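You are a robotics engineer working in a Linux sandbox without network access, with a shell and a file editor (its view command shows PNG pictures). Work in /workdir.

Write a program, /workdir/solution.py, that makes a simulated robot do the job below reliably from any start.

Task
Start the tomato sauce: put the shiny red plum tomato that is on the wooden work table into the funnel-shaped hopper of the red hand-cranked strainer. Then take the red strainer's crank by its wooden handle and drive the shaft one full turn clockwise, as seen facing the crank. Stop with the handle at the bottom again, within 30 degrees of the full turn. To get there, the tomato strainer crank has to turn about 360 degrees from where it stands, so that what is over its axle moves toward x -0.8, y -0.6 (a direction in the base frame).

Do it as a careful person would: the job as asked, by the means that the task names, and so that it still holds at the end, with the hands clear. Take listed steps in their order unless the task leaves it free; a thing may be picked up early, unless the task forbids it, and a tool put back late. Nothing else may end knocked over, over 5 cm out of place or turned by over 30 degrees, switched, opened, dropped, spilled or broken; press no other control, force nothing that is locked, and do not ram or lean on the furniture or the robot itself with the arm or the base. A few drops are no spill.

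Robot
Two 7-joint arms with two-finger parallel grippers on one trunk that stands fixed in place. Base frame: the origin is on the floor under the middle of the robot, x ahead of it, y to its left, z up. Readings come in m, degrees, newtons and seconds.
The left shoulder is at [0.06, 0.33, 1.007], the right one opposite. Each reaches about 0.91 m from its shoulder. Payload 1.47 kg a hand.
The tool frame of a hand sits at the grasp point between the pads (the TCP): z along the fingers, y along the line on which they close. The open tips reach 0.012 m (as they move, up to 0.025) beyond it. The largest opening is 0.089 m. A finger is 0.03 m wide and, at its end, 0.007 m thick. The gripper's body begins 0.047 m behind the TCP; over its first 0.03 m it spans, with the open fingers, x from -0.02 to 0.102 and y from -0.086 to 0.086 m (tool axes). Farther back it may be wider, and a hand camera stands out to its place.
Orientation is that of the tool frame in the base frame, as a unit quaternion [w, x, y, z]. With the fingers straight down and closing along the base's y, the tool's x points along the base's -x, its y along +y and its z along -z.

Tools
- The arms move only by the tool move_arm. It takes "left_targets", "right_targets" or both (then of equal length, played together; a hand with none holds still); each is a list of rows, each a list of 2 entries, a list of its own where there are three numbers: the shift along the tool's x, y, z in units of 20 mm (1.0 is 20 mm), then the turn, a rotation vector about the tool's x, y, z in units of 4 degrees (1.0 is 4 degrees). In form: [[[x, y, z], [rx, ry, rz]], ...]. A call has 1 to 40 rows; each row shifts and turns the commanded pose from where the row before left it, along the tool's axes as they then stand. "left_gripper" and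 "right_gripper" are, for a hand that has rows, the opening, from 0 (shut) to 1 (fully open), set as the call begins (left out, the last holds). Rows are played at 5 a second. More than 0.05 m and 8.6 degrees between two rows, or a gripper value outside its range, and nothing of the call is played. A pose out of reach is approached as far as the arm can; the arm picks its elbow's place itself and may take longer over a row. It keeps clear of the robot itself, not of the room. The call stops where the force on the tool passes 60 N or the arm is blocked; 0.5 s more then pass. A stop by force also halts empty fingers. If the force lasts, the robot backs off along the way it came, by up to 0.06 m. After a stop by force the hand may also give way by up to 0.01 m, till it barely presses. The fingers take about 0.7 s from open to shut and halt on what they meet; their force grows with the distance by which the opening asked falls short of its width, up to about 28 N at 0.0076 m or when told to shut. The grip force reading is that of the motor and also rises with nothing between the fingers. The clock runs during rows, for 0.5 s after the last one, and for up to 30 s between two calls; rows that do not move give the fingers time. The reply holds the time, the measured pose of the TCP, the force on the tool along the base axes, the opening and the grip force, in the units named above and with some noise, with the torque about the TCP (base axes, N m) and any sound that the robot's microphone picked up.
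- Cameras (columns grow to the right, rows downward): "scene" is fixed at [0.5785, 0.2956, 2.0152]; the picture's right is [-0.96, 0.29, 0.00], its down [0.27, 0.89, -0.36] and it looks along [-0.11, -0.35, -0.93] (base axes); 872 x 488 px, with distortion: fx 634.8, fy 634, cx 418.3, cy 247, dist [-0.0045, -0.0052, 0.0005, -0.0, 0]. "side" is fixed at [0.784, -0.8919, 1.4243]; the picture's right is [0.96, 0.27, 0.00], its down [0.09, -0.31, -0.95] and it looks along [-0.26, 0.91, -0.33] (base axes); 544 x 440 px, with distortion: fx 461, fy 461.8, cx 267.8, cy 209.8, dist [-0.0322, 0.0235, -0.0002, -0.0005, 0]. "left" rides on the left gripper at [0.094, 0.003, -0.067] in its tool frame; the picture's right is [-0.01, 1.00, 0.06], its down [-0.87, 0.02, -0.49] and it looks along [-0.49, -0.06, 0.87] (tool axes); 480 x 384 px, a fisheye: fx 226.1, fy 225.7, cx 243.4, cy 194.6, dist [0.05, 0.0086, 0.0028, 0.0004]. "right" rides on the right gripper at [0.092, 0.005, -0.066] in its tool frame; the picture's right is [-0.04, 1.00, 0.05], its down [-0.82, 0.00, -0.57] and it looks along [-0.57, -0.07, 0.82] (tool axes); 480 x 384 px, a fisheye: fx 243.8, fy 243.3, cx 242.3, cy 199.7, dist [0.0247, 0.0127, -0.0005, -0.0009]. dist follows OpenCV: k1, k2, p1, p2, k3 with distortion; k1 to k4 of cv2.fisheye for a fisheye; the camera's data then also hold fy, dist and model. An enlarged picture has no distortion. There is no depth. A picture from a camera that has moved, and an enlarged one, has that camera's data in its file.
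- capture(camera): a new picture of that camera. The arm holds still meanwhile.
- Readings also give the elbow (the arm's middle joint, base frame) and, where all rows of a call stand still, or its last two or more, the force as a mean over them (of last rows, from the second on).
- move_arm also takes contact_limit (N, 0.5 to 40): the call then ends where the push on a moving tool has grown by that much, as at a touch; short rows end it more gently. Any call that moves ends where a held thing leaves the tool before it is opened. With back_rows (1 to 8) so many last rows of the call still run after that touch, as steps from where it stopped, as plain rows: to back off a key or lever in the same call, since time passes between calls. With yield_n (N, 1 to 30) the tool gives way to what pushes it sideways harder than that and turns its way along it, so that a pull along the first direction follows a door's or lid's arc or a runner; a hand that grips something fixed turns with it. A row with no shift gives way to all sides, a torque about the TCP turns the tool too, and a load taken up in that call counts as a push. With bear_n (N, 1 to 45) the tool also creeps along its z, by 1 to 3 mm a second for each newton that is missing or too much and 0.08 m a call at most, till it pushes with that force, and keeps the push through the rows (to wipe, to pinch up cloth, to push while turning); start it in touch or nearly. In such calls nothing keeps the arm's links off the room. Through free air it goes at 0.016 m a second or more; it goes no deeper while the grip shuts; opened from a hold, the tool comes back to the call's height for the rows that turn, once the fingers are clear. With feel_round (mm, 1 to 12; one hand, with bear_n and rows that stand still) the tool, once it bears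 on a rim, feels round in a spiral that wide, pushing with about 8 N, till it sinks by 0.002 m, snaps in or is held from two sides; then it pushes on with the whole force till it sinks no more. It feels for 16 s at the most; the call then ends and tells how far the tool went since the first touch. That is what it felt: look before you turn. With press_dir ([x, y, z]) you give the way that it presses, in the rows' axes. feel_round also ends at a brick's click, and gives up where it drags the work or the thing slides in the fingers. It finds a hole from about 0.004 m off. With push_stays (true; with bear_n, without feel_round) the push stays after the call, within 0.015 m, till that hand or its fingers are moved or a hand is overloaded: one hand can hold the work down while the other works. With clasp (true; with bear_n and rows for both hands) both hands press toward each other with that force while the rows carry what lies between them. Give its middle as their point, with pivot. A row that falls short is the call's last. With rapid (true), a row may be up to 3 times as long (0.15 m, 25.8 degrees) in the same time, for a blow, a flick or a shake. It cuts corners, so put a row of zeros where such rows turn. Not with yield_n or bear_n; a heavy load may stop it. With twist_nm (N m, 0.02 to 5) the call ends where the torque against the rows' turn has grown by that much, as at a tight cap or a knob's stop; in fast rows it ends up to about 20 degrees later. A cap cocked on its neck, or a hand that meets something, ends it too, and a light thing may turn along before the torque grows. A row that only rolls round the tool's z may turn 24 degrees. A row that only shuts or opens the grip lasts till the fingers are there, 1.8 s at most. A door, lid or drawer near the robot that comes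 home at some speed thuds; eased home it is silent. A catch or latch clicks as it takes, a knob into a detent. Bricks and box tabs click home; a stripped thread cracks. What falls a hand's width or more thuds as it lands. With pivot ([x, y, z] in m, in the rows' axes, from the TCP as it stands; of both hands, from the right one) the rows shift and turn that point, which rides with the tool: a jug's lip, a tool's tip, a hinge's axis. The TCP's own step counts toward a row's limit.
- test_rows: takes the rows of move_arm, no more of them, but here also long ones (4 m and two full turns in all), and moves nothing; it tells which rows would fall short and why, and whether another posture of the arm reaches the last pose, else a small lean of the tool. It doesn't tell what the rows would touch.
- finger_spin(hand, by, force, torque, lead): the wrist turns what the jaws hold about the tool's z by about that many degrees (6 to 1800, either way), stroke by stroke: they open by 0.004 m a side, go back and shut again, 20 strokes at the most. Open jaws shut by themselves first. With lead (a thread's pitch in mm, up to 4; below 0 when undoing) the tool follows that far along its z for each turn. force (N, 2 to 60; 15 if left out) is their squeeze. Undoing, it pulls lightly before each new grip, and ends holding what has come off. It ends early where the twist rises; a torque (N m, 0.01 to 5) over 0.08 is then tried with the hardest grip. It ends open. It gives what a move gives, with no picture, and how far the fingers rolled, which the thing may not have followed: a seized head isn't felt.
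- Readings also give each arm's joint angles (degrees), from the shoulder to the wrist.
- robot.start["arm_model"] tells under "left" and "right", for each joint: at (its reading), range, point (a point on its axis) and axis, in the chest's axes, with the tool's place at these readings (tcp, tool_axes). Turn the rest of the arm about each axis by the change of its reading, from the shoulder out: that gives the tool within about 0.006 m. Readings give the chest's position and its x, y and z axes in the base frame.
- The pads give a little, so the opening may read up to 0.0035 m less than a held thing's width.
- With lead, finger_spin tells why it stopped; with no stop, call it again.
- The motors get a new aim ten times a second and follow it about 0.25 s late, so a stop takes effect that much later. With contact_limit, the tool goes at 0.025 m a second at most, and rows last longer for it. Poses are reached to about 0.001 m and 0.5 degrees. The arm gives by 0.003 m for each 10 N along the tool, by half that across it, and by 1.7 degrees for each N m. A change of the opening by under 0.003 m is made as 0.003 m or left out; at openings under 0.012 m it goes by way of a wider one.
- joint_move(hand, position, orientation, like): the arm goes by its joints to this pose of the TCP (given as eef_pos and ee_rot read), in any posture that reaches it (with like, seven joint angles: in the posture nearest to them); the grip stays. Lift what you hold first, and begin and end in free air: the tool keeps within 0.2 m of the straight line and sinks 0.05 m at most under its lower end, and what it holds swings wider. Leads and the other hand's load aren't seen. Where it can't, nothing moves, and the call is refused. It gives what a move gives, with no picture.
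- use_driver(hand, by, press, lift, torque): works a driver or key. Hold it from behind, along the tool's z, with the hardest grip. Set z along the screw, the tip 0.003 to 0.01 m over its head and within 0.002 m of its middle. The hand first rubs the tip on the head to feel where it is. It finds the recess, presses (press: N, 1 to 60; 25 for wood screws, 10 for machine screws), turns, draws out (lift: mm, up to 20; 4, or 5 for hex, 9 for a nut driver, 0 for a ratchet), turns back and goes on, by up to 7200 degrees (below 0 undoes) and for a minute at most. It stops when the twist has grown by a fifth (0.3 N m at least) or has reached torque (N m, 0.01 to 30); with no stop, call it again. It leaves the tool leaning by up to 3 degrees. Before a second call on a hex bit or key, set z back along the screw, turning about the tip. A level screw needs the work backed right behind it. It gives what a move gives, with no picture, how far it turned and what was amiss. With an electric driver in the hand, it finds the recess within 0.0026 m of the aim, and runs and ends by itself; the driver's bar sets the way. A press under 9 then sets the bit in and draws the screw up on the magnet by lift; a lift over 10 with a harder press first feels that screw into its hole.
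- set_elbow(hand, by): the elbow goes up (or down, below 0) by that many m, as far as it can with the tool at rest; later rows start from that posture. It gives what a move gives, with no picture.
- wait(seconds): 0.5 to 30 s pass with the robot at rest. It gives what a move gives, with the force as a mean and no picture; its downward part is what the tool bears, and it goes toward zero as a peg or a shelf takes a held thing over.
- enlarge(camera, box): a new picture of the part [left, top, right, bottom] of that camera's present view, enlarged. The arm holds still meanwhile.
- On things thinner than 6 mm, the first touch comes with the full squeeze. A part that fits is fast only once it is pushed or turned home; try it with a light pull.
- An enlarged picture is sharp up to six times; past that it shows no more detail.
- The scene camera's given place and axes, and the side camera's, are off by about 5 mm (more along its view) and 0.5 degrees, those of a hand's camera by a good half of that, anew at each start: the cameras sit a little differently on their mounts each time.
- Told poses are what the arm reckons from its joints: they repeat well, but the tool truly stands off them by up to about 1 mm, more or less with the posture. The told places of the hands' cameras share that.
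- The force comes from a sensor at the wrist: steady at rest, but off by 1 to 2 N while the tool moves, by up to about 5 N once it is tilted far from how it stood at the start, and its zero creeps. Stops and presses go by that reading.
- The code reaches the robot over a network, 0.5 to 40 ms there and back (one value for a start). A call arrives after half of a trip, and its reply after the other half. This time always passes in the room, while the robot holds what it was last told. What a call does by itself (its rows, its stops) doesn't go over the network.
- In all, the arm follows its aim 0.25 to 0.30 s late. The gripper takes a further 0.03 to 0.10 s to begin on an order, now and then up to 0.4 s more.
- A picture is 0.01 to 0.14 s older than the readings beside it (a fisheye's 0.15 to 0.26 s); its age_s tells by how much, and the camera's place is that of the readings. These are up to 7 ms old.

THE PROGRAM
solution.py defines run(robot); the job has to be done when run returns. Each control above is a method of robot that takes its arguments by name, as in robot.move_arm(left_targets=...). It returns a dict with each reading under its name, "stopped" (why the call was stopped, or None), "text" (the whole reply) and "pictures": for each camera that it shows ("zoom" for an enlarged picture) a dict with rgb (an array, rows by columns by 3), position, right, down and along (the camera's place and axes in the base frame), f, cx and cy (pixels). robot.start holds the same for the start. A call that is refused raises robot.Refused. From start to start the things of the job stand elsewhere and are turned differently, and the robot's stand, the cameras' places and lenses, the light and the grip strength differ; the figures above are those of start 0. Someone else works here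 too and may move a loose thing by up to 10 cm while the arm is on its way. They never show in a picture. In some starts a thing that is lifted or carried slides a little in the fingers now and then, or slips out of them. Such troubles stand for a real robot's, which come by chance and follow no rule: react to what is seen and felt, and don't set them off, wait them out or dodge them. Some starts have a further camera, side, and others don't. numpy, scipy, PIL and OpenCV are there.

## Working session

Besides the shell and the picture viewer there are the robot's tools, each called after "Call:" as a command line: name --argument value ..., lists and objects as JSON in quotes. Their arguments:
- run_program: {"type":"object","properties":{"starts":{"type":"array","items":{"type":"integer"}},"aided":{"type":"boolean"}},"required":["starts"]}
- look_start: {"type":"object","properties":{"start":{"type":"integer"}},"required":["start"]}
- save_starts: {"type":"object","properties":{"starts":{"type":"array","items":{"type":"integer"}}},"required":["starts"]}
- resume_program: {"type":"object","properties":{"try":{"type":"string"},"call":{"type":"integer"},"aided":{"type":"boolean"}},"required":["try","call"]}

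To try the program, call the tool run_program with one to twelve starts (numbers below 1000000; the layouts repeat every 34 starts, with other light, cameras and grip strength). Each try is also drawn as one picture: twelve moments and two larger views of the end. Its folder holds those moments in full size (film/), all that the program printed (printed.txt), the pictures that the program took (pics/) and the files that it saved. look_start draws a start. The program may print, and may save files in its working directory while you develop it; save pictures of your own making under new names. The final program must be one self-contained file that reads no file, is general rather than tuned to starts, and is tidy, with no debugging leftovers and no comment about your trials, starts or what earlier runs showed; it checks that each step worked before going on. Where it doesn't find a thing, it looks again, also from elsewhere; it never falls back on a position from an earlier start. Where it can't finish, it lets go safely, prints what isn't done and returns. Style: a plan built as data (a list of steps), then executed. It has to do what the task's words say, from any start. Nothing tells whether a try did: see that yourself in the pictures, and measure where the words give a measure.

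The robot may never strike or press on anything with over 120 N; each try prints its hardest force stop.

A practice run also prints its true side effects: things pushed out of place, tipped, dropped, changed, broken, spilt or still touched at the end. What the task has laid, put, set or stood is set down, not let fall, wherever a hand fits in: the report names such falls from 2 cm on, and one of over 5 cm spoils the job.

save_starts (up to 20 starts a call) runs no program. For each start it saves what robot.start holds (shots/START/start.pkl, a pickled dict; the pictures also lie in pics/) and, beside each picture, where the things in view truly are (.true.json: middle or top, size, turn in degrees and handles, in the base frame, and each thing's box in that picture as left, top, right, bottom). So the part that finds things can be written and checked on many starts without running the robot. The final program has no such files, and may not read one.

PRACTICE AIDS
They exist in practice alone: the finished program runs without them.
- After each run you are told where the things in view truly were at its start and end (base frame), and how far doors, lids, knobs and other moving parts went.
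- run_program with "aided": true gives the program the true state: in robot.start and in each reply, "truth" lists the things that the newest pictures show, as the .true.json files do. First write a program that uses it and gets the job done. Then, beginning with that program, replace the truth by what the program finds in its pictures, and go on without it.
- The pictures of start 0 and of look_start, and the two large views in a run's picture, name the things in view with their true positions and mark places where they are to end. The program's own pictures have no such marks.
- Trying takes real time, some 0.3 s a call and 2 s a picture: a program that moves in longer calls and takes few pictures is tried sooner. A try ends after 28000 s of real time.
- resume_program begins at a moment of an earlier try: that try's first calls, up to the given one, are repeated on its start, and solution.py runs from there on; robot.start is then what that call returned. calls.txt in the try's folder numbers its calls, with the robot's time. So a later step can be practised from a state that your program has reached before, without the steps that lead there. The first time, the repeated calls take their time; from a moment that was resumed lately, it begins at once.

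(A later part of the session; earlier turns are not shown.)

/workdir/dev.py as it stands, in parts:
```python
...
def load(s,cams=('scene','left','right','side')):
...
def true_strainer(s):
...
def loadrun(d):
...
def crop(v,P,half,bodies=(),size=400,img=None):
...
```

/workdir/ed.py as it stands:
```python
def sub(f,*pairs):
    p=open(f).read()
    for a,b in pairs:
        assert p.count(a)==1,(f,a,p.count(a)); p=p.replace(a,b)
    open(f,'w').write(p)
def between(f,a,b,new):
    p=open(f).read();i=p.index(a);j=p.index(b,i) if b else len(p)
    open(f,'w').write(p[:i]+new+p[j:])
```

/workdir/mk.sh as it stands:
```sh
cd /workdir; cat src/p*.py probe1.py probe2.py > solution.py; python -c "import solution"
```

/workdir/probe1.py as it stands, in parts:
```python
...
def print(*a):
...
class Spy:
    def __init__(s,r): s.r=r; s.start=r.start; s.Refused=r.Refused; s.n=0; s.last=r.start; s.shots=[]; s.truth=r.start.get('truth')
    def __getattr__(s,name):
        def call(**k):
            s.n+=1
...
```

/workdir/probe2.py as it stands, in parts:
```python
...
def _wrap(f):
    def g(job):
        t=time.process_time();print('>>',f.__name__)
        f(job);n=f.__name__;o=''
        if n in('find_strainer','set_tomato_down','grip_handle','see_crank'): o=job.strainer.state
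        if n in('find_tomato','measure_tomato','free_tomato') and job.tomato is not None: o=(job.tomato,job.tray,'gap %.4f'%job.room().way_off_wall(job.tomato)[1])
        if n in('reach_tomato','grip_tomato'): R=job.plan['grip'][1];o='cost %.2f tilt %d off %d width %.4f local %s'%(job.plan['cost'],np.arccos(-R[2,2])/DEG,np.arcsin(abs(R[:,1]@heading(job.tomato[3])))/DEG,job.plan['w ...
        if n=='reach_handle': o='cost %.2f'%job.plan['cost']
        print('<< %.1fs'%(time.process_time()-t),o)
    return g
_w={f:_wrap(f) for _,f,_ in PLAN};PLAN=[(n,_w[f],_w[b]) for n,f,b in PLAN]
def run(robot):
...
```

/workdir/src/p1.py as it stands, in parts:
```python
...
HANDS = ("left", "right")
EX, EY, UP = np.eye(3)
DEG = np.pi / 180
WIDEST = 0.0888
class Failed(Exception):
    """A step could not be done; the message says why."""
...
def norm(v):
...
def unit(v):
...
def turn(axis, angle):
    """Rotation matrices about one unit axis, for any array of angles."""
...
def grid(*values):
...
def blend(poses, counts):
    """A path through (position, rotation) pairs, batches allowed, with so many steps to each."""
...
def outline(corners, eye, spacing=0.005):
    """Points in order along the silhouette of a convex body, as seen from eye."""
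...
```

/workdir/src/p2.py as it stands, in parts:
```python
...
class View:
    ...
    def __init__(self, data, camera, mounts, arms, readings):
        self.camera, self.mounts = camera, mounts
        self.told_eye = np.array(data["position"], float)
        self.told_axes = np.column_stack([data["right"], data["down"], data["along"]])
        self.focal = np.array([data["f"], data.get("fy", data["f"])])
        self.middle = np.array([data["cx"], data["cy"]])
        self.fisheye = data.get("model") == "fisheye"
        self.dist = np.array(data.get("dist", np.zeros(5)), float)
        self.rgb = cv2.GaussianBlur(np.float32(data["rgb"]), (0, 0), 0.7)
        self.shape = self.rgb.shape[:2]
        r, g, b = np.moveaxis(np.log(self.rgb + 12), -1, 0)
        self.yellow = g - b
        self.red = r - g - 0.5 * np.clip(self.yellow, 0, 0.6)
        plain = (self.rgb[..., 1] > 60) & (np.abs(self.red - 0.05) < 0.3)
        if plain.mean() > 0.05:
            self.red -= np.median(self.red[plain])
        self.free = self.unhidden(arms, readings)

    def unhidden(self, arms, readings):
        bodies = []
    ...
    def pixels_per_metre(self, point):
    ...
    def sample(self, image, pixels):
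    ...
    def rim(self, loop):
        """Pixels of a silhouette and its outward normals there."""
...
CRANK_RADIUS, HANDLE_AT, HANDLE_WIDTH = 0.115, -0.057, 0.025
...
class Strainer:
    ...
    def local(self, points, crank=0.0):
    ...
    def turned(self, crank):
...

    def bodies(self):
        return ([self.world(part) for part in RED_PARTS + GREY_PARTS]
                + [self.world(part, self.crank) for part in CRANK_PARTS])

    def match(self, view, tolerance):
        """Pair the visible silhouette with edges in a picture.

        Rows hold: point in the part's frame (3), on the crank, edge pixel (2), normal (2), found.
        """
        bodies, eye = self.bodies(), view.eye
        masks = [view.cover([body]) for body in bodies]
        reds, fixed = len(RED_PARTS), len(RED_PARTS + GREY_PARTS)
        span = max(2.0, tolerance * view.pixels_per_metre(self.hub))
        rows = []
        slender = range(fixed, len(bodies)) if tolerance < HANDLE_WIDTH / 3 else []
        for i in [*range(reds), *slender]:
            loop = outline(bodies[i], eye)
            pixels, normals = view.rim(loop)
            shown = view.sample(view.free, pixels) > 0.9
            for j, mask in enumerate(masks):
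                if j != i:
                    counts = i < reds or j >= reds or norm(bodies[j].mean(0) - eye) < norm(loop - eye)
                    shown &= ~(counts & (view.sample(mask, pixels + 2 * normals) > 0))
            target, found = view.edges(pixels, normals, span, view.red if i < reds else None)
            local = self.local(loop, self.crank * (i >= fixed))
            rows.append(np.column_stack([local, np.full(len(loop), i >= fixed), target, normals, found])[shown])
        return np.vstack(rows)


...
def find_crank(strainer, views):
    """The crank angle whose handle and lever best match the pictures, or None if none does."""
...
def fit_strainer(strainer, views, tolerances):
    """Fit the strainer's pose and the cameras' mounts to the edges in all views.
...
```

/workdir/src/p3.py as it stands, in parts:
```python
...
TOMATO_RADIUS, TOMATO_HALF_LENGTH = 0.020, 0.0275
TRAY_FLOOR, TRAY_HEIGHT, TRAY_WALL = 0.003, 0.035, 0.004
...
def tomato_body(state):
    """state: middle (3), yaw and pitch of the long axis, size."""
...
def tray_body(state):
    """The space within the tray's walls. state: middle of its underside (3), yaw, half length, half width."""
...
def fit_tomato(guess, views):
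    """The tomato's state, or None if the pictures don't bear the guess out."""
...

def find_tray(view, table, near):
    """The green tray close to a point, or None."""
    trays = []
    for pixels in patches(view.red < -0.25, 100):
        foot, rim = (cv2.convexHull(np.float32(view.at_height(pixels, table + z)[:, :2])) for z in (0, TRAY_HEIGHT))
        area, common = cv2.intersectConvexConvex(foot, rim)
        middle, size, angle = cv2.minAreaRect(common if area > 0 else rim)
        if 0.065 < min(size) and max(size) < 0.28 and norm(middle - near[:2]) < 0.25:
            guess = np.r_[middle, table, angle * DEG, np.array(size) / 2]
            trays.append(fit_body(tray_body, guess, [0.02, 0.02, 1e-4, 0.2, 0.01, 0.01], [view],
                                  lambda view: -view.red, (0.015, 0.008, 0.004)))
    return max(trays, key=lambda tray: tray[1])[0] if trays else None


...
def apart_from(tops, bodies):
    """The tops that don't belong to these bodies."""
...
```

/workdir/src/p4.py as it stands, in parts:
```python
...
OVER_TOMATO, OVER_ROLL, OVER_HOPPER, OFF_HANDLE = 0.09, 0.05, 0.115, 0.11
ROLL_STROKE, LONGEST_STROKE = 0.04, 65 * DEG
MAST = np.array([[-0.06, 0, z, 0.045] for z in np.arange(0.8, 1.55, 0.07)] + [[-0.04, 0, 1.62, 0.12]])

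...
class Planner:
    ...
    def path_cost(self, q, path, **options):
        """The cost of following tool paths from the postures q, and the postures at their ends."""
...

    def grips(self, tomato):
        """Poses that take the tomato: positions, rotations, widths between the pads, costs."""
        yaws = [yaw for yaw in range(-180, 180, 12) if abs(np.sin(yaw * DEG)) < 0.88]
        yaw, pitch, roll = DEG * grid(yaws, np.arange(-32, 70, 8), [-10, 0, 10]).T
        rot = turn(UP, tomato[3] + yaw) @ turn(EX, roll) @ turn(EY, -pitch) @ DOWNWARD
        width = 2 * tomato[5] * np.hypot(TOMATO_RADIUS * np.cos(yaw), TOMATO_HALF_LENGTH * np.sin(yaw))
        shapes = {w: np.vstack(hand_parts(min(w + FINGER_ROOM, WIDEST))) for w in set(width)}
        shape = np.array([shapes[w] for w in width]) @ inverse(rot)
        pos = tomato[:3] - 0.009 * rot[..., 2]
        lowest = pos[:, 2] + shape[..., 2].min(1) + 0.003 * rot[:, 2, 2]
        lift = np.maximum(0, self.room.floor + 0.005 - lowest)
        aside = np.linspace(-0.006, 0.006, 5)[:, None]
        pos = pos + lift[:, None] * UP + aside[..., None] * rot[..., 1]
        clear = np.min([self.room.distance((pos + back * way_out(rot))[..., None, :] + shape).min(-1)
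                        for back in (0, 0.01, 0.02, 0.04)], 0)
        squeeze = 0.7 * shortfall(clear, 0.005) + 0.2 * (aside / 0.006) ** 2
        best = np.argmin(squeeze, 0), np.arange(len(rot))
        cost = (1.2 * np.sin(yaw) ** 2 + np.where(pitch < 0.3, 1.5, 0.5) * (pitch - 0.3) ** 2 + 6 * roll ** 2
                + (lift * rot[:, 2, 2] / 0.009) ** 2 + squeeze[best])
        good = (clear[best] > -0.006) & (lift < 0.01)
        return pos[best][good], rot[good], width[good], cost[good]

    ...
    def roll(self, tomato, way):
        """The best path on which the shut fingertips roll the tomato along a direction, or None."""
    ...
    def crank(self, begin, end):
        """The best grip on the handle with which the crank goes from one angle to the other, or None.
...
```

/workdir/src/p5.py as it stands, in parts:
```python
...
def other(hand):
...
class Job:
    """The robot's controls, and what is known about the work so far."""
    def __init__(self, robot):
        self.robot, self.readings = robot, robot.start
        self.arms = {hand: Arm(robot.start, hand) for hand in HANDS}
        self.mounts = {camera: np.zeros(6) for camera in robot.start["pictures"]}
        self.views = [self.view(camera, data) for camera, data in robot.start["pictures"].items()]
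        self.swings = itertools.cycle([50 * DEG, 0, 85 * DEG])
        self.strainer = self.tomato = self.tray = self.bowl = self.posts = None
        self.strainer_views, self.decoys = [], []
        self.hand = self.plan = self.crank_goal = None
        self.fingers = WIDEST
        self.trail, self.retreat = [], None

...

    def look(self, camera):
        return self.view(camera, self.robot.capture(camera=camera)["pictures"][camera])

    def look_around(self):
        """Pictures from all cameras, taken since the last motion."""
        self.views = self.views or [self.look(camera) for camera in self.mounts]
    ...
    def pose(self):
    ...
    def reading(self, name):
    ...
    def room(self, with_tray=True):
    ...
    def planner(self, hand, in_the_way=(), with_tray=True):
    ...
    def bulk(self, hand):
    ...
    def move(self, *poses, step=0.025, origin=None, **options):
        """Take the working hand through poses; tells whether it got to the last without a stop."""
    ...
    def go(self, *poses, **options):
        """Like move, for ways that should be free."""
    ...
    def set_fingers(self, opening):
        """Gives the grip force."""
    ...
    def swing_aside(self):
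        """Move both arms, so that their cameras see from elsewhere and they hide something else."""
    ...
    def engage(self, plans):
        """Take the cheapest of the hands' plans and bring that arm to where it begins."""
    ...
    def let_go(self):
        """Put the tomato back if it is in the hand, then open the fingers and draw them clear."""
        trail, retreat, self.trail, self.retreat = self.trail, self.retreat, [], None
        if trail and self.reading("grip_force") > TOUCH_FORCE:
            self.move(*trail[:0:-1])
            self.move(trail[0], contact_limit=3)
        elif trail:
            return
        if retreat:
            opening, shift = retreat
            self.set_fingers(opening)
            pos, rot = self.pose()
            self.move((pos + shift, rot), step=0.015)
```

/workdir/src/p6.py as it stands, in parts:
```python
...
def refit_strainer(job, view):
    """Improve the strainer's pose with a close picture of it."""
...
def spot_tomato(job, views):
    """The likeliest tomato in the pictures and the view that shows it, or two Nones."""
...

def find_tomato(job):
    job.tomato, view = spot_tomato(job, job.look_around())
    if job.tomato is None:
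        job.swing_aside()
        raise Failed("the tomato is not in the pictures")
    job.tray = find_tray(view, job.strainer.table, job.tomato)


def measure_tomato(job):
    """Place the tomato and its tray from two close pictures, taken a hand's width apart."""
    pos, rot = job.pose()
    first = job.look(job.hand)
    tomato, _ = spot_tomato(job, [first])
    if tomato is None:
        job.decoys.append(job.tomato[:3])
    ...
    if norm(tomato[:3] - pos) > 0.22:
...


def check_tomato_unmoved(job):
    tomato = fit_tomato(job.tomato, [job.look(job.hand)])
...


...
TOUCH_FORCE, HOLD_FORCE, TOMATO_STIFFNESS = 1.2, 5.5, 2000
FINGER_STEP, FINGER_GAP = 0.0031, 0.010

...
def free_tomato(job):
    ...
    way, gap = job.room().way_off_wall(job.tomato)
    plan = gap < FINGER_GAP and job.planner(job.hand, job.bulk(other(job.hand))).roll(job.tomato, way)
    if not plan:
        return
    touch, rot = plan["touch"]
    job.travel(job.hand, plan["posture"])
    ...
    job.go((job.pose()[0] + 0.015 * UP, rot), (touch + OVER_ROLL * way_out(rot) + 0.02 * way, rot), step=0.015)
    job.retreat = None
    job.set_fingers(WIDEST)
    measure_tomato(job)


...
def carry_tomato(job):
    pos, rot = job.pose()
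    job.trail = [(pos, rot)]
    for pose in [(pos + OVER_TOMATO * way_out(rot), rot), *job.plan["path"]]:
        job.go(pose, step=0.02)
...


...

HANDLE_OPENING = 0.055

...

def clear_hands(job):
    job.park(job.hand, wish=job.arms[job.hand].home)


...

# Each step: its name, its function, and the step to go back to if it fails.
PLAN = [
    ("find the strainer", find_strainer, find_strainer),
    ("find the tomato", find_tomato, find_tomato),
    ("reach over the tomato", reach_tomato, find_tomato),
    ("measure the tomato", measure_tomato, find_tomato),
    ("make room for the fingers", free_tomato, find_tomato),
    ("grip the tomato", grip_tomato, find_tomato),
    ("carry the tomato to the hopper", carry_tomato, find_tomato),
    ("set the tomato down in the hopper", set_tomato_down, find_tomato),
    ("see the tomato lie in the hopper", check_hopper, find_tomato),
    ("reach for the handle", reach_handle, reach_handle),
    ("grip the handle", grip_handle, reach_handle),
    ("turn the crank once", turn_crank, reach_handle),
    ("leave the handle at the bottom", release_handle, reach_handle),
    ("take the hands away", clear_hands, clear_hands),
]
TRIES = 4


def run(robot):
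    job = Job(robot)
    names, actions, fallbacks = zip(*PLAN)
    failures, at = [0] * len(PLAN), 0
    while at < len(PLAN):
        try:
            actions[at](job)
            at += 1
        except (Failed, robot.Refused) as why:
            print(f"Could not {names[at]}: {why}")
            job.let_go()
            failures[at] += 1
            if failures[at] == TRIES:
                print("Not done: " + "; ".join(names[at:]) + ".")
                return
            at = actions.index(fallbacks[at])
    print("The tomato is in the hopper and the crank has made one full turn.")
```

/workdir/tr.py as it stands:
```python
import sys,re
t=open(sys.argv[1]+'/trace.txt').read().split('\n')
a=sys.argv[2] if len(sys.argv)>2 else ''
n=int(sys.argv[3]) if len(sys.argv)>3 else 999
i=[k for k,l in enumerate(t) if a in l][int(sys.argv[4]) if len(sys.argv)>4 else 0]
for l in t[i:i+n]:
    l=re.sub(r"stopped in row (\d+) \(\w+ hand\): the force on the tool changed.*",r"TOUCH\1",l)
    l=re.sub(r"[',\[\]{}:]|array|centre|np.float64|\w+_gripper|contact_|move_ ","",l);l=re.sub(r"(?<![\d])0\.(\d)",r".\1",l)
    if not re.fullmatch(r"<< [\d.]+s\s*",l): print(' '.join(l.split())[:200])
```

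```bash
cd /workdir && ls runs/009_start0 runs/009_start0/pics runs/009_start0/film; python tr.py runs/009_start0; cat summ.py | head -40; nproc
```

```text
runs/009_start0:
calls.txt
film
film.png
log.pkl
pics
printed.txt
solution.py
trace.txt

runs/009_start0/film:
00_0s.png
01_18s.png
02_33s.png
03_49s.png
04_59s.png
05_73s.png
06_86s.png
07_99s.png
08_115s.png
09_131s.png
10_147s.png
11_162s.png

runs/009_start0/pics:
000_left.json
000_left.png
000_right.json
000_right.png
000_scene.json
000_scene.png
000_side.json
000_side.png
004_right.json
004_right.png
006_right.json
006_right.png
012_right.json
012_right.png
025_right.json
025_right.png
033_right.json
033_right.png
042_left.json
042_left.png
057_left.json
057_left.png
064_left.json
064_left.png
070_left.json
070_left.png
079_left.json
079_left.png
094_left.json
094_left.png
>> find_strainer
<< 1.8s .4683 .1376 1.0321 5.4024 .0025 .9986
>> find_tomato
<< .2s (( .8247 -.1999 .8804 2.5142 .146 .9541) ( .7931 -.2293 .8574 .7672 .0781 .0638) gap .0161)
>> reach_tomato
# 1 joint r 9.0 .5705 -.1989 1.3018 F .1 .0 -.3 o .0888 .0 q 13 15 17 45 -27 105 -40
# 2 joint r 11.7 .8103 -.193 .9827 F .3 -.1 .1 o .0888 .1 q 3 53 27 44 -40 69 50
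<< 4.3s cost 12.20 tilt 24 off 12 width .0389 local -.0022 -0. .0139
>> measure_tomato
# 3 capture right .828 -.204 .881 yaw -136.0 tilt 17 .448 .163 .948 now .0 .801 -.234 .876 yaw -140.0 tilt 0
# 4 r 13.1 .7511 -.2047 1.0134 F .4 -.5 .3 o .0888 .0 q -5 35 30 71 -37 62 54
# 5 capture right .828 -.204 .881 yaw -136.0 tilt 17 .448 .163 .948 now .0 .801 -.234 .876 yaw -140.0 tilt 0
<< .2s (( .8282 -.2028 .8844 2.4672 .0124 .9964) ( .8005 -.2334 .8615 .6521 .0793 .0612) gap .0194)
>> free_tomato
<< .1s (( .8282 -.2028 .8844 2.4672 .0124 .9964) ( .8005 -.2334 .8615 .6521 .0793 .0612) gap .0194)
>> grip_tomato
# 6 joint r 18.1 .6274 -.1771 1.6146 F 2.4 1.4 -1.5 o .0888 .1 q 4 10 23 46 -54 40 54
# 7 joint r 19.9 .8121 -.1986 .9911 F .4 -.4 .0 o .0888 .1 q 1 51 28 47 -42 67 27
# 8 r 21.3 .8122 -.1987 .9914 F .1 -.2 .1 o .064 .2 q 1 51 28 47 -42 67 27 .0636
# 9 r 22.4 .8177 -.2012 .9538 F .4 -.1 .5 o .064 .1 q 0 53 27 51 -42 62 29
# 10 capture right .828 -.204 .881 yaw -136.0 tilt 17 .448 .163 .948 now .0 .801 -.234 .876 yaw -140.0 tilt 0
# 11 r 26.7 .8241 -.2053 .9019 F .5 -.2 .5 o .064 .2 q 0 56 25 53 -43 57 31 limit 3
# 12 r 28.1 .8245 -.2045 .9021 F .4 -.1 .2 o .0488 .0 q 0 56 25 53 -43 57 31 .0487
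# 13 r 29.2 .8245 -.2044 .9021 F .4 -.1 .1 o .046 .0 q 0 56 25 53 -43 57 31 .0456
# 14 r 30.4 .8245 -.2045 .9021 F .4 -.1 .2 o .0439 3.4 q 0 56 25 53 -43 57 31 .0425
# 15 r 31.6 .8245 -.2044 .9021 F .4 -.2 .2 o .0464 .0 q 0 56 25 53 -43 57 31 .0456
# 16 r 33.0 .8245 -.2045 .902 F .4 -.1 .2 o .0436 4.9 q 0 56 25 53 -43 57 31 .0414
<< 3.6s cost 12.45 tilt 25 off 35 width .0456 local -.0038 -.0047 .0176
>> carry_tomato
# 17 r 34.6 .8117 -.199 .9903 F .3 -.1 -.4 o .0436 5.0 q 2 51 26 48 -40 66 27
# 18 r 38.0 .6534 -.1253 1.2071 F .8 -.6 -.7 o .0436 4.5 q 0 24 38 55 -29 86 17
# 19 r 41.1 .5135 .0838 1.2187 F .3 .1 -.5 o .0436 4.4 q 14 27 50 51 -25 91 9
>> set_tomato_down
# 20 capture right .517 .084 1.196 yaw -86.0 tilt 11 .448 .163 .948 now .0
# 21 r 43.8 .5139 .0851 1.1434 F .4 -.2 -.3 o .0436 4.7 q 3 20 51 74 -19 74 10
# 22 r 48.6 .5138 .0852 1.1085 F .4 -.3 .5 o .0436 5.2 q 1 19 51 82 -17 67 10 limit 3 TOUCH22
# 23 r 50.0 .5138 .0852 1.1085 F .4 -.1 .0 o .0512 .1 q 1 19 51 82 -17 67 10 .0506
# 24 r 52.2 .5134 .0854 1.2238 F .4 -.2 -.3 o .0512 .0 q 17 28 47 47 -25 93 10
<< .7s .4685 .138 1.0327 5.4003 -.0001 .9987
>> check_hopper
# 25 r 53.8 .5123 .086 1.2238 F .3 .1 -.3 o .0888 .0 q 17 28 47 47 -25 93 10 .0888
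# 26 capture right .512 .088 1.085 yaw -89.0 tilt 17 .448 .163 .948 now .0
>> reach_handle
# 27 joint r 57.2 .4656 -.0737 1.325 F .3 -.2 -.1 o .0888 .1 q 13 9 28 47 -11 108 -63
# 28 joint r 59.4 .3628 -.2042 1.3239 F .2 -.1 -.1 o .0888 .1 q 18 -5 3 58 0 126 -137
# 29 joint l 61.6 .3626 .2278 1.2186 F .0 .2 .0 o .0888 .0 q 11 -13 -1 87 11 117 -80
# 30 joint l 63.5 .3577 .3435 1.1123 F .1 .1 .0 o .0888 .0 q -20 -18 -2 113 23 108 -22
# 31 joint l 66.8 .4165 .2402 1.0097 F .1 .0 .3 o .0888 .1 q -32 -31 23 141 48 73 104
<< 1.4s cost .79
>> grip_handle
# 32 l 68.3 .4164 .2401 1.0097 F .0 -.1 .0 o .0549 .1 q -32 -31 23 141 48 73 104 .055
# 33 capture left .512 .088 1.085 yaw -89.0 tilt 17 .448 .163 .948 now .0
# 34 l 70.7 .4256 .206 .9556 F .0 .1 .0 o .0549 .0 q -29 -26 30 145 53 61 103
# 35 l 73.3 .4343 .1824 .9165 F .0 .2 .1 o .0549 .1 q -29 -20 37 147 58 52 101 limit 5
# 36 l 74.9 .434 .1824 .9165 F 2.5 -.4 .0 o .0248 27.7 q -29 -20 36 147 58 52 101 .0
<< .8s .4687 .1378 1.0325 5.4006 .003 .9992
>> turn_crank
# 37 l 77.2 .4942 .2325 .9484 F -2.7 -.9 -3.3 o .0244 27.5 q -35 -10 33 134 47 56 103
# 38 l 79.6 .5216 .2552 1.0313 F -2.0 .2 -5.2 o .0248 27.7 q -37 -9 30 120 40 67 110
# 39 l 82.0 .4992 .237 1.1199 F 9.7 3.9 4.0 o .0256 27.4 q -36 -17 27 114 41 79 116
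Could not turn the crank once the hand fell short of its aim
# 40 l 84.2 .4988 .2366 1.1203 F .0 .0 -.1 o .0549 .0 q -36 -17 27 114 41 79 116 .055
# 41 l 86.4 .4823 .292 1.2061 F .0 .1 .2 o .0549 .0 q -38 -13 20 97 38 96 118
>> reach_handle
# 42 joint l 88.7 .4962 .3028 1.1672 F .1 .5 .0 o .0549 .1 q -38 -12 20 102 37 90 114
# 43 joint l 89.6 .5052 .313 1.1254 F .2 .1 .0 o .0549 .1 q -38 -10 20 107 37 85 111
<< 1.4s cost .32
>> grip_handle
# 44 l 90.8 .5053 .3126 1.1259 F .0 .0 .2 o .0549 .0 q -38 -11 20 107 37 85 111 .055
# 45 capture left .512 .088 1.085 yaw -89.0 tilt 17 .496 .202 1.089 now 132.5
# 46 l 93.2 .5126 .2853 1.0778 F -.7 11.0 6.4 o .0549 .0 q -35 -11 22 115 39 76 110
Could not grip the handle the hand fell short of its aim
>> reach_handle
# 47 joint l 96.4 .3605 .6841 1.5373 F .0 .0 -.5 o .0549 .1 q -21 -24 -28 88 47 43 118
# 48 joint l 98.9 .5018 .313 1.1284 F -.1 .0 -.1 o .0549 .1 q -35 -11 18 108 36 85 112
<< 1.4s cost .32
>> grip_handle
# 49 l 100.9 .5018 .313 1.1284 F -.1 .1 .0 o .0549 .1 q -35 -11 18 108 36 85 112 .055
# 50 capture left .512 .088 1.085 yaw -89.0 tilt 17 .496 .203 1.088 now 131.6
# 51 l 103.5 .5108 .2857 1.0775 F -3.9 12.4 4.5 o .0553 .7 q -33 -11 20 116 39 76 110
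Could not grip the handle the hand fell short of its aim
>> reach_handle
# 52 joint l 107.6 .3617 .6909 1.5304 F -.1 .0 .0 o .0549 .1 q -18 -24 -30 88 46 42 118
# 53 joint l 110.1 .5018 .3134 1.1291 F .1 .0 -.1 o .0549 .0 q -33 -11 15 108 36 85 112
<< 1.4s cost .32
>> grip_handle
# 54 l 112.1 .5014 .3123 1.1292 F .0 .2 .1 o .0549 .1 q -33 -11 15 108 36 85 113 .055
# 55 capture left .512 .088 1.085 yaw -89.0 tilt 17 .497 .203 1.087 now 131.0
# 56 l 114.9 .5076 .2885 1.0722 F -16.0 16.3 -1.7 o .0584 2.8 q -30 -11 18 116 38 76 111
Could not grip the handle the hand fell short of its aim
>> reach_handle
# 57 joint l 118.4 .5106 .3377 1.4186 F .3 .1 .0 o .0553 .1 q -38 -21 17 81 31 75 106
# 58 joint l 120.7 .2971 .2357 1.6915 F .2 -.1 .0 o .0553 .1 q -46 -31 18 46 24 74 101
# 59 joint l 122.0 .4908 .346 1.4376 F -.1 .1 -.1 o .0553 .0 q -40 -21 16 77 30 79 106
# 60 joint l 124.2 .503 .3131 1.1289 F .1 .1 .1 o .0553 .0 q -35 -11 17 107 36 85 112
<< 1.4s cost .32
>> grip_handle
# 61 l 125.4 .5028 .3124 1.1293 F .1 -.1 .0 o .0553 .1 q -35 -11 17 108 37 85 112 .055
# 62 capture left .512 .088 1.085 yaw -89.0 tilt 17 .503 .208 1.077 now 121.9
# 63 l 128.4 .5115 .2781 1.0747 F .1 .0 -.1 o .056 .2 q -32 -11 20 116 38 75 111
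# 64 l 130.8 .5187 .2547 1.0375 F .0 .0 .0 o .0553 .0 q -30 -10 23 121 40 68 111 limit 5
# 65 l 132.3 .5152 .2519 1.0348 F -8.3 -2.7 -.2 o .0231 26.9 q -30 -10 23 121 40 67 111 .0
<< 1.4s .4673 .1371 1.0323 5.4103 1.6144 .9991
>> turn_crank
# 66 l 134.7 .4875 .2294 1.1089 F -4.8 -.8 -10.7 o .0237 27.7 q -29 -17 22 116 39 78 118
# 67 l 137.1 .4277 .1801 1.1466 F 2.4 4.1 -14.3 o .0244 27.6 q -23 -30 20 120 42 82 125
# 68 l 139.5 .368 .1303 1.1174 F 1.4 9.8 -1.9 o .0248 27.8 q -19 -44 23 133 48 80 128
Could not turn the crank once the hand fell short of its aim
# 69 l 142.1 .3679 .1306 1.118 F .0 .1 -.2 o .0553 .1 q -19 -44 23 133 47 80 128 .055
# 70 l 144.4 .351 .1852 1.2007 F .2 .0 -.1 o .0553 .0 q -20 -41 12 120 41 95 129
>> reach_handle
# 71 joint l 147.1 .2676 .3579 1.5371 F .3 -.3 -.5 o .0553 .1 q -21 -48 -10 89 40 80 109
# 72 joint l 149.2 .4108 .236 1.2396 F .3 -.1 -.1 o .0553 .1 q -21 -26 9 104 37 98 127
<< 1.3s cost .33
>> grip_handle
# 73 l 151.2 .4108 .2361 1.2396 F .2 .0 .0 o .0553 .1 q -21 -26 9 104 37 98 127 .055
# 74 capture left .512 .088 1.085 yaw -89.0 tilt 17 .402 .125 1.092 now 225.0
# 75 l 154.1 .4196 .201 1.1838 F .3 .0 -.1 o .0553 .1 q -20 -29 13 115 39 88 126
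# 76 l 156.5 .4269 .1771 1.147 F .2 .0 .0 o .0553 .1 q -19 -29 17 121 41 81 126 limit 5
# 77 l 158.0 .4269 .1772 1.147 F .0 .0 .0 o .0 21.2 q -19 -29 17 121 41 81 126 .0
Could not grip the handle the handle is not between the fingers
# 78 l 159.8 .4269 .1772 1.147 F .1 .1 .1 o .0553 .1 q -19 -29 17 121 41 81 126 .055
# 79 l 162.0 .4106 .236 1.2394 F .1 .1 -.4 o .0553 .1 q -20 -26 8 104 37 98 127
Not done grip the handle; turn the crank once; leave the handle at the bottom; take the hands away.

import pickle,json,glob,sys,os
import numpy as np
def truth(s):
    T={}
    for f in glob.glob(f'shots/{s}/pics/*.true.json'):
        for t in json.load(open(f))['things']:
            T.setdefault(t['name'],t)
    return T
if __name__=='__main__':
  for s in sorted(int(x) for x in os.listdir('shots')):
    d=pickle.load(open(f'shots/{s}/start.pkl','rb'))
    T=truth(s)
    t=T.get('plum tomato',{});h=T['tomato strainer hopper'];c=T['tomato strainer crank']
    print(s,list(d['pictures']),d['pictures']['scene']['position'],d['pictures']['scene']['rgb'].shape,d['left_eef_pos'],d['right_eef_pos'])
    print('   tom',t.get('centre'),t.get('size'),t.get('yaw'),t.get('tilt'),'| hop',h['top'],h['size'],h['yaw'],'| crank',c['pivot'],c['axis'],c['handles'],c['now'], [k for k in T if k not in('plum tomato','tomato strainer hopper','tomato strainer crank')])
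2
```

View /workdir/start0/pics/000_scene.png

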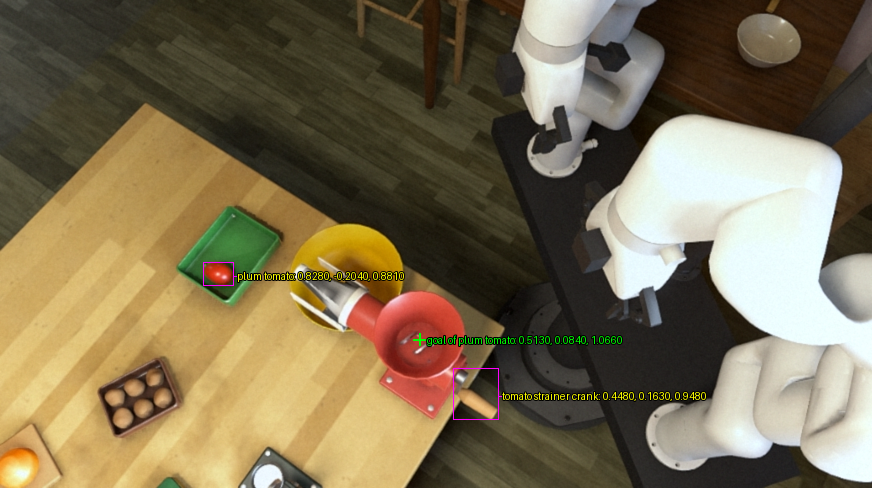

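View /workdir/start0/pics/000_side.png

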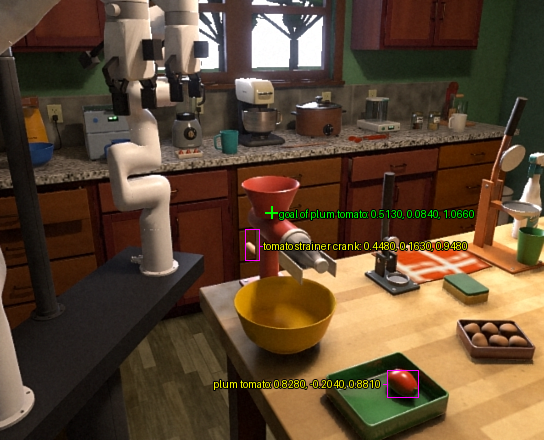

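```bash
cd /workdir && export OMP_NUM_THREADS=1 OPENBLAS_NUM_THREADS=1 && cat mont.py && cat > t14.py <<'E'
from dev import *
ims=[]
for s in (0,19,29,33):
    L,S,view=loadrun(f'runs/009_start{s}')
    for i,sh in enumerate(L['shots']):
        tr={t['name']:t for t in sh[4] or []}
        if 'plum tomato' in tr and norm(np.array(tr['plum tomato']['centre'])-S.hopper)<0.04:
            v=view(i);print(s,sh[0],sh[1],S.local(np.array(tr['plum tomato']['centre'])),tr['plum tomato']['yaw']-S.yaw/DEG)
            a=crop(v,S.hopper+0.03*UP,0.08,img=v.raw[...,::-1]);b=crop(v,S.hopper+0.03*UP,0.08,img=np.dstack([v.red*128]*3))
            v=view(i-1);c=crop(v,S.hopper+0.03*UP,0.08,img=v.raw[...,::-1])
            ims.append(np.vstack([a,b,c]));break
cv2.imwrite('pics/a.png',np.hstack(ims))
E
python t14.py
```

```text
import cv2,sys,numpy as np
def mont(files,out,cols=3,h=440,labels=None):
    ims=[cv2.imread(f) if isinstance(f,str) else f for f in files]
    ims=[cv2.resize(i,(int(i.shape[1]*h/i.shape[0]),h),interpolation=cv2.INTER_AREA if i.shape[0]>h else cv2.INTER_CUBIC) for i in ims]
    if labels:
        for i,l in zip(ims,labels): cv2.putText(i,str(l),(3,14),0,0.5,(0,0,0),3); cv2.putText(i,str(l),(3,14),0,0.5,(255,255,255),1)
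    rows=[np.hstack(ims[i:i+cols]) for i in range(0,len(ims),cols)]
    W=max(r.shape[1] for r in rows)
    cv2.imwrite(out,np.vstack([np.pad(r,((0,0),(0,W-r.shape[1]),(0,0))) for r in rows]))
if __name__=='__main__':
    mont(sys.argv[4:],sys.argv[1],int(sys.argv[2]),int(sys.argv[3]))
0 26 right [0.0661 0.0024 0.0528] -398.505483746656
19 39 right [0.066  0.0017 0.0521] -419.03838138806947
29 85 right [0.0717 0.0021 0.0483] -441.04581490834994
33 56 right [ 0.0706 -0.0052  0.0529] -377.5280243803434
```

View /workdir/pics/a.png

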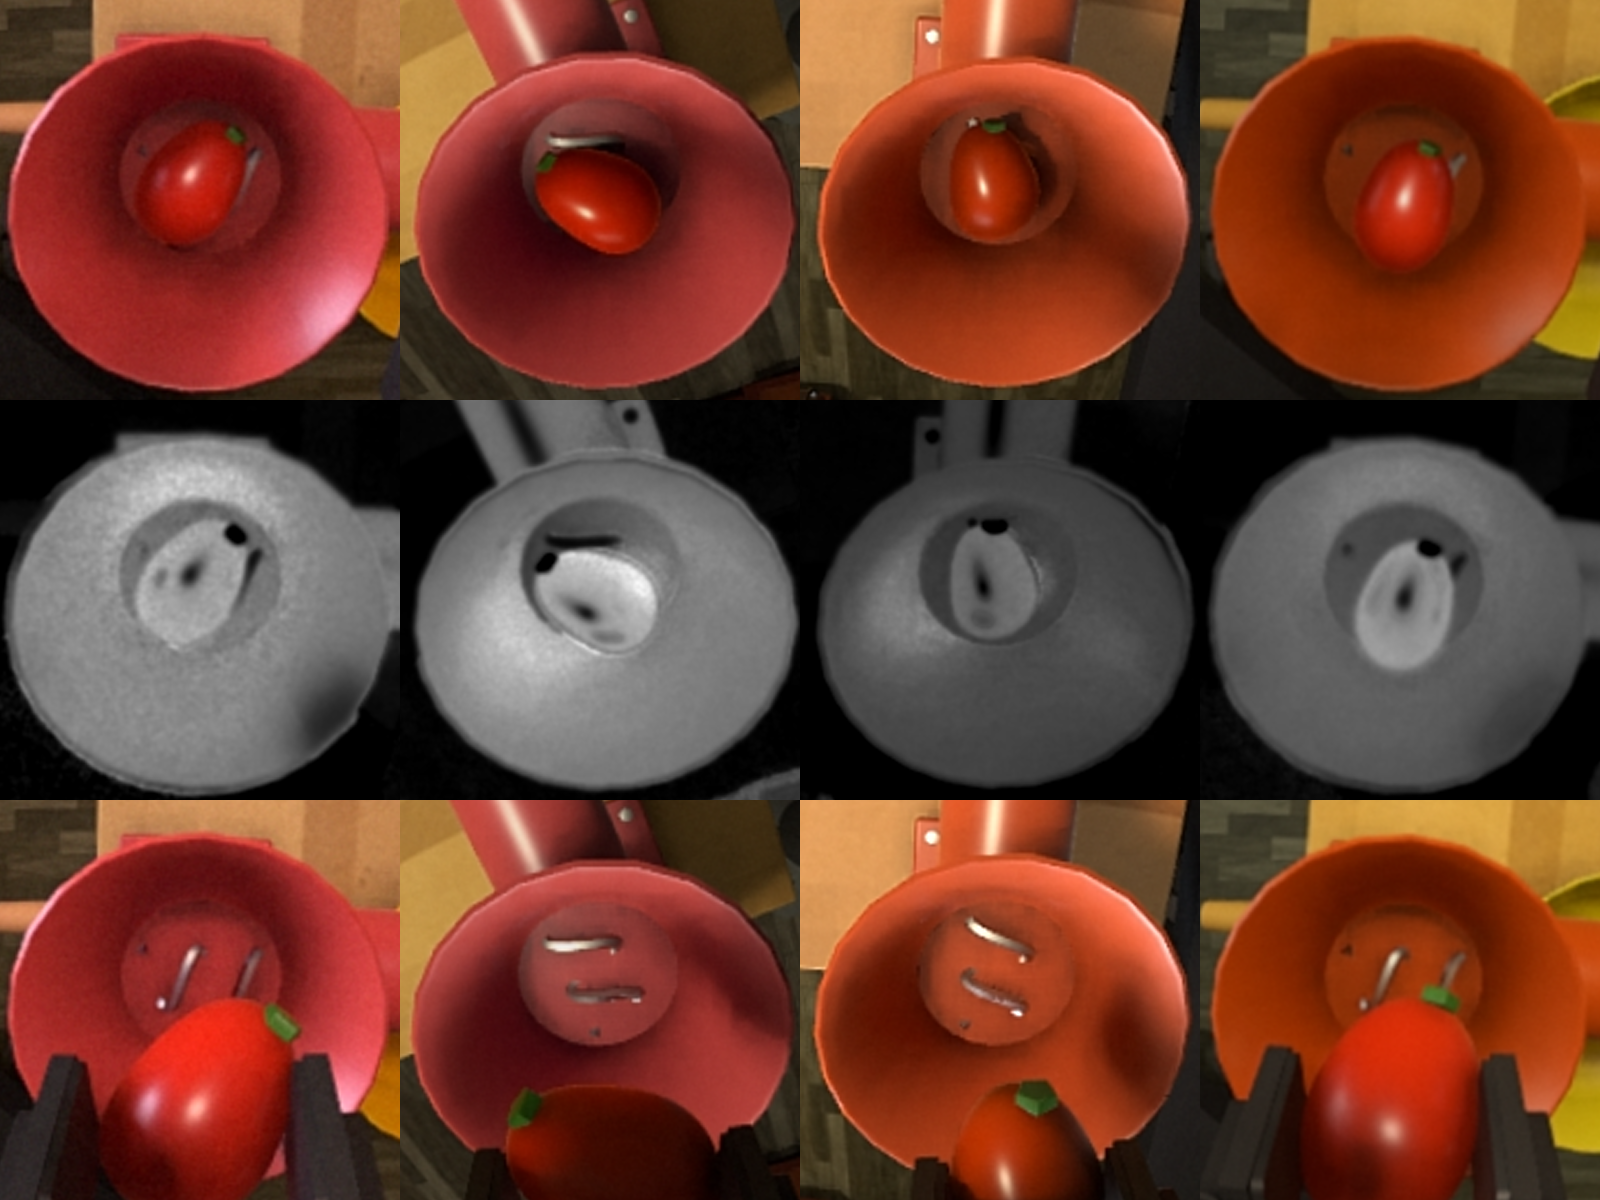

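```bash
cd /workdir && grep -l REFUSED runs/*/trace.txt; cat > e1.py <<'E'
from ed import *
sub('src/p2.py',
 ("        self.free = self.unhidden(arms, readings)\n","        self.free = self.unhidden(arms, readings)\n        self.shows_crank = True\n"),
 ("if tolerance < HANDLE_WIDTH / 3 else []","if view.shows_crank and tolerance < HANDLE_WIDTH / 3 else []"),
 ('''    def bodies(self):
''','''    def turned_to(self, point):
        """The strainer with its handle at a point, reached the short way round."""
        _, y, z = self.local(point, self.crank)
        return self.turned(self.crank + np.arctan2(y, -z))

    def bodies(self):
'''))
sub('src/p3.py',
 ('''def find_tray(view''','''def hopper_filling(view, strainer):
    """The largest share of a tomato's outline, redder within, that shows on the hopper's floor."""
    if unit(view.eye - strainer.hopper)[2] < 0.8:
        return 0.0
    inset, offsets, shares = 0.004 * view.pixels_per_metre(strainer.hopper), np.linspace(-0.012, 0.012, 7), []
    for x, y, yaw in grid(offsets, offsets, np.arange(0, 180, 30) * DEG):
        body = tomato_body(np.r_[strainer.hopper + [x, y, TOMATO_RADIUS], yaw, 0, 1])
        pixels, normals = view.rim(outline(body, view.eye))
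        core = (pixels + pixels.mean(0)) / 2
        deep, inner, outer = view.sample(view.red, np.stack([core, pixels - inset * normals, pixels + inset * normals]))
        shares.append(np.mean((inner > outer + 0.08) & (deep > outer) & (view.sample(view.free, pixels) > 0.9)))
    return max(shares)


def find_tray(view'''))
sub('src/p4.py',
 ("MAST = np.array([[-0.06, 0, z, 0.045]","MAST = np.array([[-0.09, 0, z, 0.045]"),
 ('''    def grips(self, tomato):''','''    def sidestep(self, toward):
        """A free place a hand's width to the side of the tool, if possible toward a point."""
        pos, rot = self.arm.pose(self.joints)
        side, back = grid([-0.065, 0.065], [0, 0.03, 0.06]).T
        aims = pos + np.outer(side, rot[:, 1]) + np.outer(back, unit(self.arm.shoulder - pos)) + 0.015 * UP
        cost, _ = self.path_cost(np.tile(self.joints, (len(aims), 1)), blend([(pos, rot), (aims, rot)], (3,)))
        if not np.isfinite(cost.min()):
            raise Failed("there is no room for a second look")
        return aims[np.argmin(cost + 5 * norm(aims - toward) + 3 * back)]

    def grips(self, tomato):'''))
sub('src/p5.py',
 ('''    def look(self, camera):
        return self.view(camera, self.robot.capture(camera=camera)["pictures"][camera])
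''','''    def look(self, camera):
        """A new picture, taken once the arms have come to rest."""
        self.readings = self.robot.wait(seconds=0.5)
        return self.view(camera, self.robot.capture(camera=camera)["pictures"][camera])
'''),
 ("        self.fingers = WIDEST\n","        self.fingers, self.lifted = WIDEST, False\n"),
 ('''        elif trail:
            return
''','''        elif trail:
            height = max(trail[-1][0][2], trail[0][0][2] + OVER_TOMATO)
            retreat = self.fingers, max(0, height - self.pose()[0][2]) * UP
'''))
between('src/p6.py','def find_tomato(job):','def check_tomato_unmoved','''def hopper_is_filled(job, views):
    return any(hopper_filling(view, job.strainer) > 0.55 for view in views)


def find_tomato(job):
    if job.lifted and hopper_is_filled(job, job.look_around()):
        return find_handle
    job.tomato, view = spot_tomato(job, job.look_around())
    if job.tomato is None:
        job.swing_aside()
        raise Failed("the tomato is not in the pictures")
    job.tray = find_tray(view, job.strainer.table, job.tomato)
    job.posts = apart_from(job.posts, [tomato_body(job.tomato)] + ([] if job.tray is None else [tray_body(job.tray)]))
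    return None


def measure_tomato(job):
    """Place the tomato and its tray from two close pictures, taken a hand's width apart."""
    pos, rot = job.pose()
    first = job.look(job.hand)
    tomato, _ = spot_tomato(job, [first])
    if tomato is None:
        job.decoys.append(job.tomato[:3])
        raise Failed("the hand's camera shows no tomato here")
    if norm(tomato[:3] - pos) > 0.22:
        raise Failed("the tomato lies elsewhere now")
    middle = (job.tray if job.room().in_tray else tomato)[:3]
    job.go((job.planner(job.hand).sidestep(middle), rot))
    second = job.look(job.hand)
    tomato = fit_tomato(tomato, [first, second])
    if tomato is None or tomato[2] < job.strainer.table + 0.01:
        raise Failed("the two pictures don't agree on the tomato")
    job.tomato = tomato
    steepest = max(first, second, key=lambda view: unit(view.eye - middle)[2])
    job.tray = find_tray(steepest, job.room().floor - TRAY_FLOOR, tomato)


''')
sub('src/p6.py',
 ("    job.trail = [(pos, rot)]\n","    job.trail, job.lifted = [(pos, rot)], True\n"),
 ('''    job.look(job.hand)
    job.tomato = None
''','''    if not hopper_is_filled(job, [job.look(job.hand)]):
        raise Failed("the hand's camera doesn't show it there")
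'''))
between('src/p6.py','HANDLE_OPENING = 0.055','def clear_hands','''HANDLE_OPENING, REGRIP_OPENING = 0.055, 0.042


def find_handle(job):
    """See where the handle stands; whole turns are counted from where the hand left it."""
    seen = find_crank(job.strainer, job.look_around())
    if seen is None:
        job.swing_aside()
        raise Failed("the handle is not in the pictures")
    job.strainer = job.strainer.turned_to(job.strainer.handle(seen))
    if job.crank_goal is None:
        job.tomato, job.crank_goal = None, np.clip(job.strainer.crank, -10 * DEG, 10 * DEG) + 362 * DEG


def reach_handle(job):
    plans = {hand: job.planner(hand).crank(job.strainer.crank, job.crank_goal) for hand in HANDS}
    if not any(plans.values()):
        raise Failed("neither arm can follow the handle round")
    job.engage(plans)


def enclose_handle(job):
    job.set_fingers(HANDLE_OPENING)
    refit_strainer(job, job.look(job.hand))
    for view in job.strainer_views:
        view.shows_crank = False
    handle, rot = job.strainer.handle(job.strainer.crank), job.pose()[1]
    job.retreat = HANDLE_OPENING, -OFF_HANDLE * rot[:, 2]
    job.go((handle - 0.045 * rot[:, 2], rot), step=0.015)
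    job.go((handle, rot), step=0.005, contact_limit=5)


def check_handle_held(job):
    if abs(job.reading("opening") - HANDLE_WIDTH) > 0.007:
        raise Failed("the handle is not between the fingers")


def turn_crank(job):
    """In each stroke the hand grips, swings along with the crank, opens and swings back round the handle."""
    rot = job.pose()[1]
    for end in np.linspace(job.strainer.crank, job.crank_goal, job.plan["strokes"] + 1)[1:]:
        strainer = job.strainer
        job.go((strainer.handle(strainer.crank), rot))
        job.set_fingers(0)
        check_handle_held(job)
        job.move(*[(strainer.handle(angle), turn(strainer.shaft, angle - strainer.crank) @ rot)
                   for angle in np.linspace(strainer.crank, end, 14)[1:]])
        pos, swung = job.pose()
        job.strainer, job.retreat = strainer.turned_to(pos), (HANDLE_OPENING, -OFF_HANDLE * swung[:, 2])
        if abs(job.strainer.crank - end) > 8 * DEG:
            raise Failed(job.readings["stopped"] or "the crank didn't follow")
        check_handle_held(job)
        job.set_fingers(REGRIP_OPENING)


def leave_handle(job):
    job.let_go()
    find_handle(job)
    if abs(job.strainer.crank - job.crank_goal) > 15 * DEG:
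        raise Failed("the pictures show it away from the bottom")


''')
between('src/p6.py','# Each step:',None,'''# Each step: its name, its function, and the step to go back to if it fails.
# A function may return the step to go on with; otherwise the next one follows.
PLAN = [
    ("find the strainer", find_strainer, find_strainer),
    ("find the tomato", find_tomato, find_tomato),
    ("reach over the tomato", reach_tomato, find_tomato),
    ("measure the tomato", measure_tomato, find_tomato),
    ("make room for the fingers", free_tomato, find_tomato),
    ("grip the tomato", grip_tomato, find_tomato),
    ("carry the tomato to the hopper", carry_tomato, find_tomato),
    ("set the tomato down in the hopper", set_tomato_down, find_tomato),
    ("see the tomato lie in the hopper", check_hopper, find_tomato),
    ("find the handle", find_handle, find_handle),
    ("reach for the handle", reach_handle, find_handle),
    ("put the fingers round the handle", enclose_handle, find_handle),
    ("turn the crank once", turn_crank, find_handle),
    ("leave the handle at the bottom", leave_handle, find_handle),
    ("take the hands away", clear_hands, clear_hands),
]
TRIES = 4


def run(robot):
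    job = Job(robot)
    names, actions, fallbacks = zip(*PLAN)
    failures, at = [0] * len(PLAN), 0
    while at < len(PLAN):
        try:
            following = actions[at](job)
            at = actions.index(following) if following else at + 1
        except (Failed, robot.Refused) as why:
            print(f"Could not {names[at]}: {why}")
            job.let_go()
            failures[at] += 1
            if failures[at] == TRIES:
                print("Not done: " + "; ".join(names[at:]) + ".")
                return
            at = actions.index(fallbacks[at])
    print("The tomato is in the hopper and the crank has made one full turn.")
''')
sub('src/p6.py',
 ('''    plan = gap < FINGER_GAP and job.planner(job.hand, job.bulk(other(job.hand))).roll(job.tomato, way)
    if not plan:
        return
''','''    cramped = gap < FINGER_GAP and job.rolls < MOST_ROLLS
    plan = cramped and job.planner(job.hand, job.bulk(other(job.hand))).roll(job.tomato, way)
    if not plan:
        return None
'''),
 ('''    job.retreat = None
    job.set_fingers(WIDEST)
    measure_tomato(job)
''','''    job.retreat, job.rolls = None, job.rolls + 1
    job.set_fingers(WIDEST)
    return measure_tomato
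'''),
 ("FINGER_STEP, FINGER_GAP = 0.0031, 0.010","FINGER_STEP, FINGER_GAP, MOST_ROLLS = 0.0031, 0.010, 3"))
sub('src/p5.py',("self.fingers, self.lifted = WIDEST, False","self.fingers, self.rolls, self.lifted = WIDEST, 0, False"))
sub('probe2.py',("f(job);n=f.__name__","res=f(job);n=f.__name__"),("'grip_handle','see_crank'","'enclose_handle','find_handle','leave_handle'"),
 ("        print('<< %.1fs'%(time.process_time()-t),o)\n","        print('<< %.1fs'%(time.process_time()-t),o)\n        return _w.get(res,res)\n"),
 ("'measure_tomato','free_tomato')","'measure_tomato')"))
sub('probe1.py',("                s.last=r\n","                s.last=r\n                if name=='wait': return r\n"))
E
python e1.py && sh mk.sh && export OMP_NUM_THREADS=1 OPENBLAS_NUM_THREADS=1 && cat > t14.py <<'E'
from dev import *
for s in (0,19,29,33):
    L,S,view=loadrun(f'runs/009_start{s}')
    for i,sh in enumerate(L['shots']):
        tr={t['name']:t for t in sh[4] or []}
        if 'plum tomato' in tr and norm(np.array(tr['plum tomato']['centre'])-S.hopper)<0.04:
            t=time.time();print(s,hopper_filling(view(i),S),hopper_filling(view(i-1),S),time.time()-t);break
o=[]
for s in range(34):
    d,arms,vs=load(s,[c for c in ('scene','left','right')]);S=true_strainer(s)
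    S,_=fit_strainer(S,vs,(0.012,0.006))
    o.append([round(hopper_filling(v,S),2) for v in vs])
print(np.array(o).T)
E
python t14.py
```

```text
0 0.972972972972973 0.43243243243243246 0.22688078880310059
19 0.75 0.2777777777777778 0.22466611862182617
29 0.7631578947368421 0.23684210526315788 0.215775728225708
33 1.0 0.36363636363636365 0.20928430557250977
[[0.27 0.11 0.16 0.19 0.18 0.22 0.16 0.19 0.13 0.17 0.2  0.05 0.23 0.09 0.19 0.2  0.17 0.09 0.16 0.24 0.21 0.11 0.06 0.09 0.13 0.17 0.11 0.23 0.23 0.28 0.14 0.12 0.2  0.17]
 [0.   0.   0.   0.   0.   0.   0.   0.   0.   0.   0.   0.   0.   0.   0.   0.   0.   0.   0.   0.   0.   0.35 0.26 0.24 0.   0.28 0.   0.   0.   0.   0.   0.   0.   0.  ]
 [0.   0.   0.   0.   0.   0.   0.   0.   0.   0.   0.   0.   0.   0.   0.   0.   0.   0.   0.   0.   0.   0.   0.   0.   0.   0.   0.   0.   0.   0.   0.   0.   0.   0.  ]]
```

```bash
cd /workdir && cat > e2.py <<'E'
from ed import *
sub('src/p6.py',
 ("    seen = find_crank(job.strainer, job.look_around())\n","    seen = find_crank(job.strainer, job.look_around() + [view for view in job.strainer_views if view.shows_crank])\n"),
 ("10 * DEG) + 362 * DEG\n","10 * DEG) + 362 * DEG\n    return clear_hands if abs(job.strainer.crank - job.crank_goal) < 12 * DEG else None\n"),
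 ('''    find_handle(job)
    if abs(job.strainer.crank - job.crank_goal) > 15 * DEG:
''','''    if find_handle(job) is not clear_hands:
'''))
E
python e2.py && sh mk.sh
```

```text
(no output)
```

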